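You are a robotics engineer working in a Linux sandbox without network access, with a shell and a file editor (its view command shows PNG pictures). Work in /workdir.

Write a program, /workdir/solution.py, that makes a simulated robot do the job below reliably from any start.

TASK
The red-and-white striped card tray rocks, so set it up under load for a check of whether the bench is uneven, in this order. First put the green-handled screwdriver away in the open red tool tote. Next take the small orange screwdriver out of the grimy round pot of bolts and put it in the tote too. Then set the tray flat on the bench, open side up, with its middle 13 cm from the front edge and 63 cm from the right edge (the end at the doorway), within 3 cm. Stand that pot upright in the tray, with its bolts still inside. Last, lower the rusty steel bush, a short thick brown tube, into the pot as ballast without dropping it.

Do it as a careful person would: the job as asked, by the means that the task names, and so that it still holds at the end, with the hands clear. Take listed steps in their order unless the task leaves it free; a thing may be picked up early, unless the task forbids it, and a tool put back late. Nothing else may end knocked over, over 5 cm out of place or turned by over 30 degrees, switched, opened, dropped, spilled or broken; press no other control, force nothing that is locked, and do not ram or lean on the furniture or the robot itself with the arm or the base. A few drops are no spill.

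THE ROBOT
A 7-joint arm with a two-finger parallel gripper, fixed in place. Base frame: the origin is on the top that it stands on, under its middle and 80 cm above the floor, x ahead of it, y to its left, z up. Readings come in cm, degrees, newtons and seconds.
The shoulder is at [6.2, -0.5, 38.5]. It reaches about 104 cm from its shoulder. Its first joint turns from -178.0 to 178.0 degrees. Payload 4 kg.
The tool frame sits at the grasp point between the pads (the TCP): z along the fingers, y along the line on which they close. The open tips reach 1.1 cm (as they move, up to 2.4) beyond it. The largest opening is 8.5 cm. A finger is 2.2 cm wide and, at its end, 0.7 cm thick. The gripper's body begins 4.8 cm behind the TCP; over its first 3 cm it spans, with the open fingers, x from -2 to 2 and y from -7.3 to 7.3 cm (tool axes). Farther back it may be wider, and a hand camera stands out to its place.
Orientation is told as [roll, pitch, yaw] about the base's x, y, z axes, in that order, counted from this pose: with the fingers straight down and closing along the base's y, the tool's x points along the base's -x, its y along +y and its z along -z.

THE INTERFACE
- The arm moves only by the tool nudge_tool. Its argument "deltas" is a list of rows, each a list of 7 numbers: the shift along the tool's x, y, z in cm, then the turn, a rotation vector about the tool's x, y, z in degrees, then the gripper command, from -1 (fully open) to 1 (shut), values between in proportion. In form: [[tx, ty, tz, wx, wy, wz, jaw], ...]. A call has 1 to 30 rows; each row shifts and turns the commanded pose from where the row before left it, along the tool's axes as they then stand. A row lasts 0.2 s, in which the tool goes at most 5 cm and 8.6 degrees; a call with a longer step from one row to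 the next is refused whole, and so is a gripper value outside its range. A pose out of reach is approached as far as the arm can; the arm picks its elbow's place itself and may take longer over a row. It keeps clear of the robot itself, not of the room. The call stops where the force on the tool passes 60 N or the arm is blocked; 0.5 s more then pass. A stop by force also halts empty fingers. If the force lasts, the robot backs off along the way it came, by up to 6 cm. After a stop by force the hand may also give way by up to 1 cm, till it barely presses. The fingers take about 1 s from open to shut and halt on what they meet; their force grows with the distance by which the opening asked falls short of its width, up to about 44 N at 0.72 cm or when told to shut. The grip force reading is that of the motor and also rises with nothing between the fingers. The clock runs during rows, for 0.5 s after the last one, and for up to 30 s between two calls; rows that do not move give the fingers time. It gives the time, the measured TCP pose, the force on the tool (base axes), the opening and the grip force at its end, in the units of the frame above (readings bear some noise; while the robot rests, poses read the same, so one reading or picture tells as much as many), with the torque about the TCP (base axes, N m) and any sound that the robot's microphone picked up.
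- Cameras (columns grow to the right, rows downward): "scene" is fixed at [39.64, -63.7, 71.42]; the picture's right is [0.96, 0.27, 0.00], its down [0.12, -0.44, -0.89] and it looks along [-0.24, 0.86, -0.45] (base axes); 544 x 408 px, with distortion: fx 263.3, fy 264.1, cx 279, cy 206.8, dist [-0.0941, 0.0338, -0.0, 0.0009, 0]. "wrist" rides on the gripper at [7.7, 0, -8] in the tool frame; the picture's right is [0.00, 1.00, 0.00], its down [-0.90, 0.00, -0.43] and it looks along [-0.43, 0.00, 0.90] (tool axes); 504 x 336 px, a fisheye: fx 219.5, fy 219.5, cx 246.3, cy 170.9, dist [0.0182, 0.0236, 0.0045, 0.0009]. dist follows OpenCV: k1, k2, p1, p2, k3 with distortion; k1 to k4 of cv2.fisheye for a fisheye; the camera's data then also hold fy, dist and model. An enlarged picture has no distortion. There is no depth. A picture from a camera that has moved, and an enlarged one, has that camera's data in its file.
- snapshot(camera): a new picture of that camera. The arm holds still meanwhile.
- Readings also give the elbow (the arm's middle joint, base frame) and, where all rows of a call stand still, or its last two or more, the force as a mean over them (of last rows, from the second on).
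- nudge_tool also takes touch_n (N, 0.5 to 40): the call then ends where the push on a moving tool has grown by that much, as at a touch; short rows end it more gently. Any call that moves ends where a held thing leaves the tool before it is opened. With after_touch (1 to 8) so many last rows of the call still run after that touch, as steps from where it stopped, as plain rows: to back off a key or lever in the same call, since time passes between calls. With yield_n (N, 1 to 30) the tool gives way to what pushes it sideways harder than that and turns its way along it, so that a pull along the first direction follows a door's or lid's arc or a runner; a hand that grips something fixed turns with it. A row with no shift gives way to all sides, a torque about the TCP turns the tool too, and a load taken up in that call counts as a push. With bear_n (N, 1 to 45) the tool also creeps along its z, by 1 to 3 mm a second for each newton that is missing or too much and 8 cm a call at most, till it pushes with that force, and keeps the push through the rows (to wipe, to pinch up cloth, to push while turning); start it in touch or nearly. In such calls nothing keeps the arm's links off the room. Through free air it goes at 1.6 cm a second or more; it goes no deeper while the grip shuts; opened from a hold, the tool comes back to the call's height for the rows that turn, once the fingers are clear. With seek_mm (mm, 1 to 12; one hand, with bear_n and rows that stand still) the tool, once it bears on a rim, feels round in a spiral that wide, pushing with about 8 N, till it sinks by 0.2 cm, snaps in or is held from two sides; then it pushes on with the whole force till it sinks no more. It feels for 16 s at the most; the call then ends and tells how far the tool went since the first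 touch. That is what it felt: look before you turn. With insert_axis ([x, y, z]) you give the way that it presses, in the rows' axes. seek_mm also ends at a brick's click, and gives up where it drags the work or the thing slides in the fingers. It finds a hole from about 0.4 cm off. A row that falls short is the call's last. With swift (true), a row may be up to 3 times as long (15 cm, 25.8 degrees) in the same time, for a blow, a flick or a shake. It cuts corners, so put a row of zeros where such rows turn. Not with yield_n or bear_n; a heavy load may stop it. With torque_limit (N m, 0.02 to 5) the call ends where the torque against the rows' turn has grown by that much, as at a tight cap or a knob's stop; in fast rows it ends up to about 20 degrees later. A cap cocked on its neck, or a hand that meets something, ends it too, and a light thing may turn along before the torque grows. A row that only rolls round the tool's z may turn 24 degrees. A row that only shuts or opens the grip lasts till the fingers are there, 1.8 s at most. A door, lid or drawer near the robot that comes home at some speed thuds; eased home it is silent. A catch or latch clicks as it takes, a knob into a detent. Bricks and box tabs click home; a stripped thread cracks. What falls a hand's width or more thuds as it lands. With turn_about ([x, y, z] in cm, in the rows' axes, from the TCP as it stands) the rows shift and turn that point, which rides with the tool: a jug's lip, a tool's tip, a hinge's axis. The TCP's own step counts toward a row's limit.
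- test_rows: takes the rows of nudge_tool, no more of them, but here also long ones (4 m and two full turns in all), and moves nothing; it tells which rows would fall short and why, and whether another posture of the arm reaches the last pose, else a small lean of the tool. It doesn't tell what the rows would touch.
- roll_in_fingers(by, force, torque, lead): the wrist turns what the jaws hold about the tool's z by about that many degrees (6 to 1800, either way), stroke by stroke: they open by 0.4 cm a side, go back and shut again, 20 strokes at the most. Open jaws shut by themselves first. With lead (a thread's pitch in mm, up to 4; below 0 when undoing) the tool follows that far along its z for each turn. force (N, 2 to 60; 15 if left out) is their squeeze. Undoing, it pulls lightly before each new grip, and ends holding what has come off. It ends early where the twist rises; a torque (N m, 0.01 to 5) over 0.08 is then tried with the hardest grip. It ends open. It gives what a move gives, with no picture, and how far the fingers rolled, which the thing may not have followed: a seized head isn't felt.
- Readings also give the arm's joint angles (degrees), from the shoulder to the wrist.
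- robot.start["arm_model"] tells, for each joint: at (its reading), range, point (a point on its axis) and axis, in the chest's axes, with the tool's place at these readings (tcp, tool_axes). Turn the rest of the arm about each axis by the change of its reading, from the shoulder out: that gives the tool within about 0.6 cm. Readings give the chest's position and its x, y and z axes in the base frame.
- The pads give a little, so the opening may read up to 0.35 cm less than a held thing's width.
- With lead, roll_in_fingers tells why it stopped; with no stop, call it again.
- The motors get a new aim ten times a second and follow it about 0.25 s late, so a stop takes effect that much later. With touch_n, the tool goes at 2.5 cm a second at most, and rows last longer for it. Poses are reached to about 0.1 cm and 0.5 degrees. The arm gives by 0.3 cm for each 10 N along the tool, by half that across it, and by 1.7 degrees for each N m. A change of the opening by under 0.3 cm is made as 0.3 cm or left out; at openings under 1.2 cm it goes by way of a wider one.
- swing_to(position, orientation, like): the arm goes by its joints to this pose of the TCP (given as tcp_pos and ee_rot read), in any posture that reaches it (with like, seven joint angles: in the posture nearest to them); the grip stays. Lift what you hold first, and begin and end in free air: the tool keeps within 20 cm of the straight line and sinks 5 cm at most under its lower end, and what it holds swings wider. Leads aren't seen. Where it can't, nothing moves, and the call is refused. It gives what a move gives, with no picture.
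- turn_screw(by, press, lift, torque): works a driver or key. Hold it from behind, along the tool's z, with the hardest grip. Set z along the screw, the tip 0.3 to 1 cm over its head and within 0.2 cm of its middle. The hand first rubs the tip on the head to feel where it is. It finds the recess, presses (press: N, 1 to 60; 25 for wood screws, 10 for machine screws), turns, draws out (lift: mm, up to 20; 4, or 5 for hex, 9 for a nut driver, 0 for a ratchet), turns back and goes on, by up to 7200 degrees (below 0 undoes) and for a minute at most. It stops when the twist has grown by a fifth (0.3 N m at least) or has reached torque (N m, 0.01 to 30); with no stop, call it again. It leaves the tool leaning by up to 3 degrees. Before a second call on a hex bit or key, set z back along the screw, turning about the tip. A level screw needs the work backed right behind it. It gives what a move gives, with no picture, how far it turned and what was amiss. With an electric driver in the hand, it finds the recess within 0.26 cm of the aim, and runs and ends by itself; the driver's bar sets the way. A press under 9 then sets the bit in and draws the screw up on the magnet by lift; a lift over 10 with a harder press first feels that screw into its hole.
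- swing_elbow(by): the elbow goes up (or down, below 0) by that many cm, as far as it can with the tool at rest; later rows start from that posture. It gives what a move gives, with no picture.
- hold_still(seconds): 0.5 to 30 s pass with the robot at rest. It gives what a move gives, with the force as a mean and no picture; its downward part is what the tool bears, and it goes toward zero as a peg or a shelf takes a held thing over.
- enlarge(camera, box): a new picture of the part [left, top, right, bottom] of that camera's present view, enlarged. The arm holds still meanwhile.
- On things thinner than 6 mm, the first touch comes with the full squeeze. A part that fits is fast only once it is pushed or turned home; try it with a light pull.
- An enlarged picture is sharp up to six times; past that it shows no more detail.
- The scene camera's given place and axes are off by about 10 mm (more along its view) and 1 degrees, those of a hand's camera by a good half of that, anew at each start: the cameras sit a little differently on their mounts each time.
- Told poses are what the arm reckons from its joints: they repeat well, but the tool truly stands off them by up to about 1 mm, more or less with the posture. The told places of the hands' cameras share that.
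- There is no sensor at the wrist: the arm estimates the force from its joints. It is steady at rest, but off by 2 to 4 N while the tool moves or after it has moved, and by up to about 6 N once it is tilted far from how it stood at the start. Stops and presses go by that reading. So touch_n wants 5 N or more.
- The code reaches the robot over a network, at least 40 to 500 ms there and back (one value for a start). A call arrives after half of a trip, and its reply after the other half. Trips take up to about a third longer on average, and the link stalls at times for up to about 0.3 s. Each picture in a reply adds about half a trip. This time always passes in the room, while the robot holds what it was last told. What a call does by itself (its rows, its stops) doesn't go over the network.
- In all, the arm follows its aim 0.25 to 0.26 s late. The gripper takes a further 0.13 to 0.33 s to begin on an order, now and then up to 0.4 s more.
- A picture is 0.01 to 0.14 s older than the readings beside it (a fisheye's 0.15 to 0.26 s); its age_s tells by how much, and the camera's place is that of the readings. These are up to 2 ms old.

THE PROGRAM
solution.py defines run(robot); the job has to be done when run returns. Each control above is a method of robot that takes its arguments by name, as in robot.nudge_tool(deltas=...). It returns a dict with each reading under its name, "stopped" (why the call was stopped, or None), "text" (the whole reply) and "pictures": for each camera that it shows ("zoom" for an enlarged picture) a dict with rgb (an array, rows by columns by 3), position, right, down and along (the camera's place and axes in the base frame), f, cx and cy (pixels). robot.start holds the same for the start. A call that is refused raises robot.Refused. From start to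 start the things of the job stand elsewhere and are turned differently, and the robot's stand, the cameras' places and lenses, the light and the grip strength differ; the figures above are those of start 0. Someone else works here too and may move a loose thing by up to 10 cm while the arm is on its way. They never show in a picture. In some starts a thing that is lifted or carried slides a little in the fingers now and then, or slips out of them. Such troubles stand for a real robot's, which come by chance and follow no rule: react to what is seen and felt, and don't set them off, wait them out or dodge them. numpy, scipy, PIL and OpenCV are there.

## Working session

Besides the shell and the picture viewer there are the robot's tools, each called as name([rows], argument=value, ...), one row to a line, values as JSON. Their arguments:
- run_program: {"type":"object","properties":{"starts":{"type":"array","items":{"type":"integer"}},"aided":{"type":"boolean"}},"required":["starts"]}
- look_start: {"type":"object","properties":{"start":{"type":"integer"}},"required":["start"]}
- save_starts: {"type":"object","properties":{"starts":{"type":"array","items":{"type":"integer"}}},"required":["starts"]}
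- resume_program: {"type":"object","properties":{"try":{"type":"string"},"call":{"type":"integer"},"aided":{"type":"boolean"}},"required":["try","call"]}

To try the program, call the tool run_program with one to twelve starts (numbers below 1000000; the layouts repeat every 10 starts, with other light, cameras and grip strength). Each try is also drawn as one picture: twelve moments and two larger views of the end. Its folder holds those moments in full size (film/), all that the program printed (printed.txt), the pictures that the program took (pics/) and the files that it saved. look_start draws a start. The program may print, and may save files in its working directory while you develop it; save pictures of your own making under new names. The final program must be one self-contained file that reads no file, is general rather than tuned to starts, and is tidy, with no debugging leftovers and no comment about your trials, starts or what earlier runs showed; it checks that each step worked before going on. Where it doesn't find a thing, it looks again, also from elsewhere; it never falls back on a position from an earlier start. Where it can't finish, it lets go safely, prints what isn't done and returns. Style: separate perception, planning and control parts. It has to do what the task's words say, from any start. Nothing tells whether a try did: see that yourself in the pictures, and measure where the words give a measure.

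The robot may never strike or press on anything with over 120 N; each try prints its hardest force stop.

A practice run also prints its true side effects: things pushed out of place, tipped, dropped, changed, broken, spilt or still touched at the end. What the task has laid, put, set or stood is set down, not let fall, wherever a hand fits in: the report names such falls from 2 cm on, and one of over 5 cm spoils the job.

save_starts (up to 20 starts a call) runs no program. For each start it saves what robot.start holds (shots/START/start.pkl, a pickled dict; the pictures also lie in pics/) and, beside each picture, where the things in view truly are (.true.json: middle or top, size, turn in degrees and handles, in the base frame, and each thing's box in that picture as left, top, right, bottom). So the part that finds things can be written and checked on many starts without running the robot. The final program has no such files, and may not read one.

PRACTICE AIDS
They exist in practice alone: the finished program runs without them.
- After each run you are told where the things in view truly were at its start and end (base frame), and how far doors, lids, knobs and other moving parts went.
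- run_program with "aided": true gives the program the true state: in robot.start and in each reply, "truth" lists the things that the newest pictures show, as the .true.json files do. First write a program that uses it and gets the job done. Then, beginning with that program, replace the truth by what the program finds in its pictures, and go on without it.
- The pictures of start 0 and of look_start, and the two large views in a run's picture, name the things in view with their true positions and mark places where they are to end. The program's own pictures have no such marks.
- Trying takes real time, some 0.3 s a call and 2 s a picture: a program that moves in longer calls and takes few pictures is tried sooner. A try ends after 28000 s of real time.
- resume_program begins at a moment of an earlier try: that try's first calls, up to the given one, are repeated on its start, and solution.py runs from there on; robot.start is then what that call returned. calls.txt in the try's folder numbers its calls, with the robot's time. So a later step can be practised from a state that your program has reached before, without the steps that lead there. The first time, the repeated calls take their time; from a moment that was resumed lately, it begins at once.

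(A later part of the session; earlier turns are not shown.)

```bash
cd /workdir; ls -la . src dev runs view | head -120; cat src/1_geometry.py
```

```text
.:
total 44
drwxr-xr-x  9 agent agent 4096 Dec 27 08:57 .
drwxr-xr-x 22 root  root  4096 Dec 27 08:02 ..
drwxr-xr-x  2 agent agent 4096 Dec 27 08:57 dev
drwxr-xr-x  2 agent agent 4096 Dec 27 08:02 pics
drwxr-xr-x  9 agent agent 4096 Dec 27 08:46 runs
drwxr-xr-x 22 agent agent 4096 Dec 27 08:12 shots
-rw-r--r--  1 agent agent 6338 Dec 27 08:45 solution.py
drwxr-xr-x  2 agent agent 4096 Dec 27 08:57 src
drwxr-xr-x  3 agent agent 4096 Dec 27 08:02 start0
drwxr-xr-x  2 agent agent 4096 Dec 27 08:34 view

dev:
total 56
drwxr-xr-x 2 agent agent 4096 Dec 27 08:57 .
drwxr-xr-x 9 agent agent 4096 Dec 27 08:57 ..
-rw-r--r-- 1 agent agent 5232 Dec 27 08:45 base.py
-rw-r--r-- 1 agent agent 2792 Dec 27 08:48 cal.py
-rw-r--r-- 1 agent agent 3738 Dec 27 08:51 geo.py
-rw-r--r-- 1 agent agent 1544 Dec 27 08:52 geo2.py
-rw-r--r-- 1 agent agent 1607 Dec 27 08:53 geo3.py
-rw-r--r-- 1 agent agent 2190 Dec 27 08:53 geo4.py
-rw-r--r-- 1 agent agent 1907 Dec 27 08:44 m1.py
-rw-r--r-- 1 agent agent 2047 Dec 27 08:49 m2.py
-rw-r--r-- 1 agent agent 1398 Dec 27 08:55 m3.py
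-rw-r--r-- 1 agent agent  789 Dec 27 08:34 mont.py
-rw-r--r-- 1 agent agent 1505 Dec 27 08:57 t1.py

runs:
total 36
drwxr-xr-x 9 agent agent 4096 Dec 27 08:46 .
drwxr-xr-x 9 agent agent 4096 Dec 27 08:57 ..
drwxr-xr-x 4 agent agent 4096 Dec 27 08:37 002_start1
drwxr-xr-x 4 agent agent 4096 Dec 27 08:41 003_start3
drwxr-xr-x 4 agent agent 4096 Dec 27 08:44 004_start3
drwxr-xr-x 4 agent agent 4096 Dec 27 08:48 005_start0
drwxr-xr-x 4 agent agent 4096 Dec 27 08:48 005_start1
drwxr-xr-x 4 agent agent 4096 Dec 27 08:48 005_start12
drwxr-xr-x 4 agent agent 4096 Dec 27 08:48 005_start5

src:
total 44
drwxr-xr-x 2 agent agent  4096 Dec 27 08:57 .
drwxr-xr-x 9 agent agent  4096 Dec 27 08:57 ..
-rw-r--r-- 1 agent agent 16146 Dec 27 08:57 1_geometry.py
-rw-r--r-- 1 agent agent 19523 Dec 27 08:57 2_perception.py

view:
total 2084
drwxr-xr-x 2 agent agent    4096 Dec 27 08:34 .
drwxr-xr-x 9 agent agent    4096 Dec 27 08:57 ..
-rw-r--r-- 1 agent agent  590502 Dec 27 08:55 a.png
-rw-r--r-- 1 agent agent 1530250 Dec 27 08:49 b.png
"""Put two screwdrivers in the tote, then stack tray, pot and bush at a measured spot.

The file has five parts: geometry, perception, planning, control and the job itself.
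Lengths are in cm, angles in degrees and forces in N, in the robot's base frame.
"""
import itertools
from dataclasses import dataclass

import cv2
import numpy as np
from scipy.optimize import least_squares
from scipy.spatial.transform import Rotation

# =====================================================================================
# GEOMETRY: frames, the shapes of the things, and the shape of the robot
# =====================================================================================

UP = np.array([0.0, 0.0, 1.0])
X, Y, Z, YAW, PITCH, ROLL = range(6)  # the entries of a thing's pose


def unit(v):
    return v / np.maximum(np.linalg.norm(v, axis=-1, keepdims=True), 1e-9)


def heading(azimuth):
    """Level unit vector(s) at an azimuth."""
    a = np.radians(azimuth)
    return np.stack([np.cos(a), np.sin(a), np.zeros_like(a)], axis=-1)


def azimuth_of(v):
    return np.degrees(np.arctan2(v[1], v[0]))


def wrap(angle, period=360.0):
    return (angle + period / 2) % period - period / 2


def turn(axis, angle):
    return Rotation.from_rotvec(unit(np.asarray(axis, float)) * angle, degrees=True).as_matrix()


def angle_between(a, b):
    """Angle of the rotation that takes the axes a to the axes b."""
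    return np.degrees(Rotation.from_matrix(a.T @ b).magnitude())


def axes_of(pose):
    """Rotation matrix of a pose (x, y, z, yaw, pitch, roll), or of a stack of poses."""
    return Rotation.from_euler("ZYX", np.asarray(pose)[..., 3:], degrees=True).as_matrix()


def to_local(pose, points):
    return (points - pose[:3]) @ axes_of(pose)


def to_base(pose, points):
    return np.asarray(points, float) @ axes_of(pose).T + pose[:3]


def pose_along(point, direction):
    """Pose of a round thing whose own z axis runs along a direction."""
    pitch = np.degrees(np.arccos(np.clip(unit(direction)[2], -1, 1)))
    return np.r_[point, azimuth_of(direction), pitch, 0.0]


def tool_axes(camera_side, lean_towards=0.0, lean=0.0):
    """Fingers down, the camera at one azimuth; then the fingertips swung towards another."""
    down = np.column_stack([heading(camera_side), heading(camera_side - 90.0), -UP])
    return turn(heading(lean_towards - 90.0), lean) @ down


def box_distance(points, centre, half):
    d = np.abs(points - centre) - half
    return np.linalg.norm(np.maximum(d, 0), axis=-1) + np.minimum(d.max(axis=-1), 0)


def box_points(low, high, step=0.8):
    """Points all over the faces of a box."""
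    ticks = [np.linspace(a, b, int(np.ceil((b - a) / step)) + 1) for a, b in zip(low, high)]
    grid = np.stack(np.meshgrid(*ticks, indexing="ij"), axis=-1)
    outer = np.ones(grid.shape[:3], bool)
    outer[1:-1, 1:-1, 1:-1] = False
    return grid[outer]


def ring(radius, z, count):
    return radius * heading(np.arange(count) * 360.0 / count) + z * UP


def along_lines(lines, step):
    """Points on straight lines, and the direction of the line at each."""
    points, tangents = [], []
    for a, b in np.asarray(lines, float):
        count = int(np.ceil(np.linalg.norm(b - a) / step))
        points.append(a + np.outer((np.arange(count) + 0.5) / count, b - a))
        tangents.append(np.tile(unit(b - a), (count, 1)))
    return np.vstack(points), np.vstack(tangents)


def rectangle(half_x, half_y, z):
    corners = [(-half_x, -half_y, z), (half_x, -half_y, z), (half_x, half_y, z), (-half_x, half_y, z)]
    return list(zip(corners, corners[1:] + corners[:1]))


class Round:
    """A thing that is round about its own z axis.

    sections: (z from, z to, radius); rims: (z, radius, side), a circle on an end that faces
    up (+1) or down (-1); paint: (colour name, points that show that colour).
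    """

    def __init__(self, name, sections, rims, paint, step):
        self.name, self.sections, self.rims, self.paint, self.step = name, sections, rims, paint, step
        self.reach = max(np.hypot(max(-a, b), r) for a, b, r in sections)

    def outline(self, eyes):
        """Edge points, their tangents and whether they show, from each eye in the thing's frame."""
        across = unit(np.cross(UP, eyes))[:, None]
        points, tangents, shows = [], [], []
        for z0, z1, radius in self.sections:
            spine, way = along_lines([(z0 * UP, z1 * UP)], self.step)
            sideways = np.hypot(eyes[:, :1], eyes[:, 1:2]) > 2.5 * radius
            for side in (-1, 1):
                points.append(spine + side * radius * across)
                tangents.append(np.broadcast_to(way, points[-1].shape))
                shows.append(np.broadcast_to(sideways, points[-1].shape[:2]))
        for z, radius, side in self.rims:
            circle = ring(radius, z, int(min(40, max(8, 2 * np.pi * radius / self.step))))
            points.append(np.broadcast_to(circle, (len(eyes), *circle.shape)))
            tangents.append(np.broadcast_to(unit(np.cross(UP, circle)), points[-1].shape))
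            shows.append(np.broadcast_to(side * (eyes[:, 2:] - z) > 3.0, points[-1].shape[:2]))
        return np.hstack(points), np.hstack(tangents), np.hstack(shows)

    def surface(self):
        return np.vstack([ring(r, z, max(6, int(8 * r))) for a, b, r in self.sections
                          for z in np.linspace(a, b, int((b - a) / 0.8) + 2)])

    def distance(self, points):
        out = np.hypot(points[..., 0], points[..., 1])
        flat = np.stack([out, points[..., 2]], axis=-1)
        return np.min([box_distance(flat, (0, (a + b) / 2), (r, (b - a) / 2))
                       for a, b, r in self.sections], axis=0)


class Pot(Round):
    RADIUS, WALL, HEIGHT, FLOOR = 5.05, 0.5, 6.6, 0.4  # RADIUS is that of the wall's middle

    def __init__(self):
        super().__init__("pot of bolts", [(0.0, self.HEIGHT, 5.3)],
                         [(self.HEIGHT, 5.3, 1), (self.HEIGHT, 5.0, 1)],
                         [("dark", ring(3.6, self.HEIGHT, 12))], 0.8)

    def outline(self, eyes):
        """The wall is as dark as the bench, so the rim alone counts."""
        points, tangents, shows = super().outline(eyes)
        return points[:, -79:], tangents[:, -79:], shows[:, -79:]

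    def distance(self, points):
        flat = np.stack([np.hypot(points[..., 0], points[..., 1]), points[..., 2]], axis=-1)
        wall = box_distance(flat, (self.RADIUS, self.HEIGHT / 2), (self.WALL / 2, self.HEIGHT / 2))
        return np.minimum(wall, box_distance(flat, (0, self.FLOOR / 2), (self.RADIUS, self.FLOOR / 2)))


class Tray:
    name = "card tray"
    RIM, FOOT, HEIGHT, FLOOR = (9.72, 5.55), (9.3, 5.15), 2.1, 0.2  # RIM and FOOT: half sizes
    reach = 11.2

    def __init__(self):
        self.edges = along_lines(rectangle(*self.RIM, self.HEIGHT), 0.9)
        self.paint = [("cream", along_lines(rectangle(7.8, 3.8, self.FLOOR), 2.0)[0]),
                      ("stripes", along_lines(rectangle(9.5, 5.35, 1.1), 1.2)[0])]

    def outline(self, eyes):
        points, tangents = (np.broadcast_to(e, (len(eyes), *e.shape)) for e in self.edges)
        return points, tangents, np.ones(points.shape[:2], bool)

    def surface(self):
        return np.vstack([self.edges[0], along_lines(rectangle(*self.FOOT, 0.0), 0.9)[0]])

    def distance(self, points):
        outside = box_distance(points[..., :2], 0.0, (9.5, 5.35))
        flat = np.stack([outside, points[..., 2]], axis=-1)
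        wall = box_distance(flat, (0, self.HEIGHT / 2), (0.2, self.HEIGHT / 2))
        return np.minimum(wall, np.hypot(np.maximum(outside, 0), points[..., 2] - self.FLOOR))


class Tote:
    """An open box with a gable at each end and a carrying bar between the gables."""
    name = "tool tote"
    LONG, WIDE, WALL, TOP, BAR, BAR_RADIUS, FLOOR = 20.0, 10.0, 9.0, 18.0, 16.4, 0.92, 0.3
    reach = 24.0

    def __init__(self):
        gable = [(-self.WIDE, self.WALL), (-2.0, self.TOP), (2.0, self.TOP), (self.WIDE, self.WALL)]
        lines = [((x, *a), (x, *b)) for x in (-self.LONG, self.LONG) for a, b in zip(gable, gable[1:])]
        lines += [((-self.LONG, y, self.WALL), (self.LONG, y, self.WALL)) for y in (-self.WIDE, self.WIDE)]
        self.edges = along_lines(lines, 1.5)
        self.bar = along_lines([((-19, 0, self.BAR), (19, 0, self.BAR))], 2.0)
        inside = [(x, y, 7.0) for x in np.linspace(-19, 19, 11) for y in (-9, -6, 6, 9)]
        ends = [(x, y, 13.0) for x in (-self.LONG, self.LONG) for y in (-5, -3, 3, 5)]
        self.paint = [("red", np.array(inside + ends * 2, float))]

    def outline(self, eyes):
        across = self.BAR_RADIUS * unit(np.cross((1, 0, 0), eyes - self.BAR * UP))[:, None]
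        rims = np.broadcast_to(self.edges[0], (len(eyes), *self.edges[0].shape))
        points = np.hstack([rims, self.bar[0] + across, self.bar[0] - across])
        tangents = np.vstack([self.edges[1], self.bar[1], self.bar[1]])
        return points, np.broadcast_to(tangents, points.shape), np.ones(points.shape[:2], bool)

    def distance(self, points):
        """Distance to the walls, the gables and the bar; the floor is left out."""
        x, y, z = np.abs(points[..., 0]), np.abs(points[..., 1]), points[..., 2]
        wall = np.hypot(np.maximum(np.abs(y - self.WIDE + 0.15) - 0.15, 0), np.maximum(z - self.WALL, 0))
        bar = np.maximum(np.hypot(y, z - self.BAR) - self.BAR_RADIUS, 0)
        lengthwise = np.hypot(np.minimum(wall, bar), np.maximum(x - self.LONG - 0.6, 0))
        slope = 0.747 * (y - self.WIDE) + 0.664 * (z - self.WALL)
        beside = np.maximum(np.maximum(slope, 0), np.maximum(y - self.WIDE, z - self.TOP))
        return np.minimum(lengthwise, np.hypot(np.maximum(np.abs(x - self.LONG + 0.15) - 0.15, 0), beside))


def spine(z0, z1, count):
    return np.outer(np.linspace(z0, z1, count), UP)


# A screwdriver's origin is where its handle is gripped, and its z axis points to the tip.
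GREEN = Round("green screwdriver", [(-4.6, 2.4, 1.33), (2.4, 4.4, 1.05), (4.6, 15.4, 0.3)],
              [], [("green", spine(-4.4, 4.0, 12))], 0.6)
ORANGE = Round("orange screwdriver", [(-2.4, -0.6, 0.76), (-0.6, 2.4, 0.66), (2.5, 7.6, 0.19)],
               [], [("orange", spine(-2.2, -0.8, 5)), ("grey", spine(0.2, 2.0, 5))], 0.35)
BUSH = Round("steel bush", [(-3.3, 3.3, 2.1)], [(3.3, 2.1, 1), (3.3, 1.48, 1), (-3.3, 2.1, -1), (-3.3, 1.48, -1)],
             [("brown", np.vstack([ring(1.3, z, 6) for z in (-2.6, 0.0, 2.6)]))], 0.5)
POT, TRAY, TOTE = Pot(), Tray(), Tote()


class Hand:
    """The gripper with its cameras and the wrist, in the tool frame."""
    MAX_OPENING = 8.5
    CAMERA = np.array([7.7, 0.0, -8.1])
    CAMERA_SLANT = 25.5  # the camera looks this far from the tool's z, towards the fingers
    WRIST = 31.0  # the wrist's bend lies this far behind the TCP

    @staticmethod
    def finger_joint(opening):
        y = opening / 2 + 0.75
        return y, -7.65 + np.sqrt(5.7 ** 2 - (y - 1.3) ** 2)

    @classmethod
    def tip(cls, opening):
        """How far the fingertips reach beyond the TCP."""
        return cls.finger_joint(opening)[1] + 4.4

    @staticmethod
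    def link(a, b, radius, half_width):
        a, b = np.array(a), np.array(b)
        normal = radius * unit(b - a)[::-1] * (-1, 1)
        middle = a + np.outer(np.linspace(0, 1, 8), b - a)
        cap = ring(radius, 0, 6)[:, :2]
        profile = np.vstack([middle + normal, middle - normal, a + cap, b + cap])
        return np.vstack([np.insert(profile, 0, x, axis=1) for x in np.linspace(-half_width, half_width, 3)])

    @classmethod
    def finger_parts(cls, opening):
        """Convex parts of both fingers, the two pads first."""
        (y, z), tip, face = cls.finger_joint(opening), cls.tip(opening), opening / 2
        table = [0.0, 2.5, 4.0, 8.5]
        knuckle = (np.interp(opening, table, [5.4, 5.75, 6.0, 6.35]),
                   np.interp(opening, table, [-6.4, -6.9, -7.3, -8.7]))
        parts = [box_points((-1.1, face, tip - 3.75), (1.1, face + 0.7, tip)),
                 box_points((-0.8, face + 0.7, tip - 4.4), (0.8, face + 1.3, tip - 0.6)),
                 cls.link((y + 1.7, z - 0.6), knuckle, 0.65, 1.35),
                 cls.link((y, z), (1.3, -7.65), 0.6, 1.95)]
        return [part * (1, side, 1) for part in parts for side in (1, -1)]

    @staticmethod
    def body_parts():
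        """The palm, the box on its back, the camera, its bracket, the sensor head and the wrist."""
        return [box_points((-2.0, -3.0, -7.0), (2.0, 3.0, -4.8), 1.2),
                box_points((-2.0, -4.3, -10.5), (2.0, 4.3, -7.0), 1.2),
                box_points((-5.4, -1.7, -12.0), (-3.1, 1.7, -8.4), 1.0),
                box_points((6.5, -1.3, -11.5), (9.7, 1.3, -8.3), 1.0),
                box_points((3.7, -0.6, -12.6), (6.8, 0.6, -10.2), 1.2),
                box_points((3.5, -4.6, -16.5), (7.7, 4.6, -13.7), 1.2),
                np.vstack([ring(3.75, z, 20) for z in np.arange(-10.0, -27.0, -1.2)])]

    @classmethod
    def points(cls, opening):
        return np.vstack(cls.finger_parts(opening) + cls.body_parts())


def stand_distance(points):
    """Distance to the robot's own base plate, column and mast."""
    plate = box_distance(points, (0.0, 4.8, 5.0), (12.2, 16.8, 5.3))
    column = np.hypot(points[..., 0] - 6.0, points[..., 1]) - 6.5
    mast = np.hypot(points[..., 0] + 7.5, points[..., 1] - 16.0) - 4.5
    return np.minimum(plate, np.minimum(column, mast))


class Kinematics:
    """The arm's model; it is solved with the elbow up, in the plane of the arm."""

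    def __init__(self, start):
        model, chest, axes = start["arm_model"], np.array(start["chest position"]), np.array(start["chest axes"])
        self.at, self.range = np.array(model["at"]), np.array(model["range"])
        self.points = np.array(model["point"]) @ axes + chest
        self.axes = unit(np.array(model["axis"]) @ axes)
        self.tcp = np.array(model["tcp"]) @ axes + chest
        self.tool = Rotation.from_matrix((np.array(model["tool_axes"]) @ axes).T).as_matrix()
        self.shoulder = np.r_[self.points[0, :2], self.points[1, 2]]

    def forward(self, joints):
        """The TCP, the tool's axes, and a point and the direction of each joint's axis."""
        turns = Rotation.from_rotvec(self.axes * (joints - self.at)[:, None], degrees=True).as_matrix()
        axes, shift, points, directions = np.eye(3), np.zeros(3), [], []
        for point, axis, step in zip(self.points, self.axes, turns):
            points.append(axes @ point + shift)
            directions.append(axes @ axis)
            shift, axes = shift + axes @ (point - step @ point), axes @ step
        return axes @ self.tcp + shift, axes @ self.tool, np.array(points), np.array(directions)

    def solve(self, position, axes):
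        """Joint angles for a tool pose, or None where it is out of reach."""
        wrist = position - Hand.WRIST * axes[:, 2] - self.shoulder
        joints = np.array([azimuth_of(wrist), 30.0, 0.0, 80.0, 0.0, 60.0, 0.0])
        rest = self.forward(joints)[1].T @ axes
        joints[6] = -np.degrees(np.arctan2(rest[1, 0] - rest[0, 1], rest[0, 0] + rest[1, 1]))
        for _ in range(40):
            tcp, now, points, directions = self.forward(joints)
            error = np.r_[position - tcp, 30 * Rotation.from_matrix(axes @ now.T).as_rotvec()]
            if np.linalg.norm(error) < 0.02:
                return wrap(joints)
            jacobian = np.hstack([np.cross(directions, tcp - points), 30 * directions]).T
            jacobian[:, 2] = 0
            step = jacobian.T @ np.linalg.solve(jacobian @ jacobian.T + np.eye(6), error)
            joints += np.degrees(step) * min(1.0, 0.4 / np.abs(step).max())
        return None

    def comfort(self, position, axes):
        """How many degrees the tightest joint has to spare at a tool pose; below 0 if it is no good."""
        joints = self.solve(position, axes)
        if joints is None:
            return -100.0
        spare = np.minimum(joints - self.range[:, 0], self.range[:, 1] - joints)
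        return min(np.min(spare - (5, 5, 0, 2, 15, 5, 22)), joints[5] - 8.0)
```

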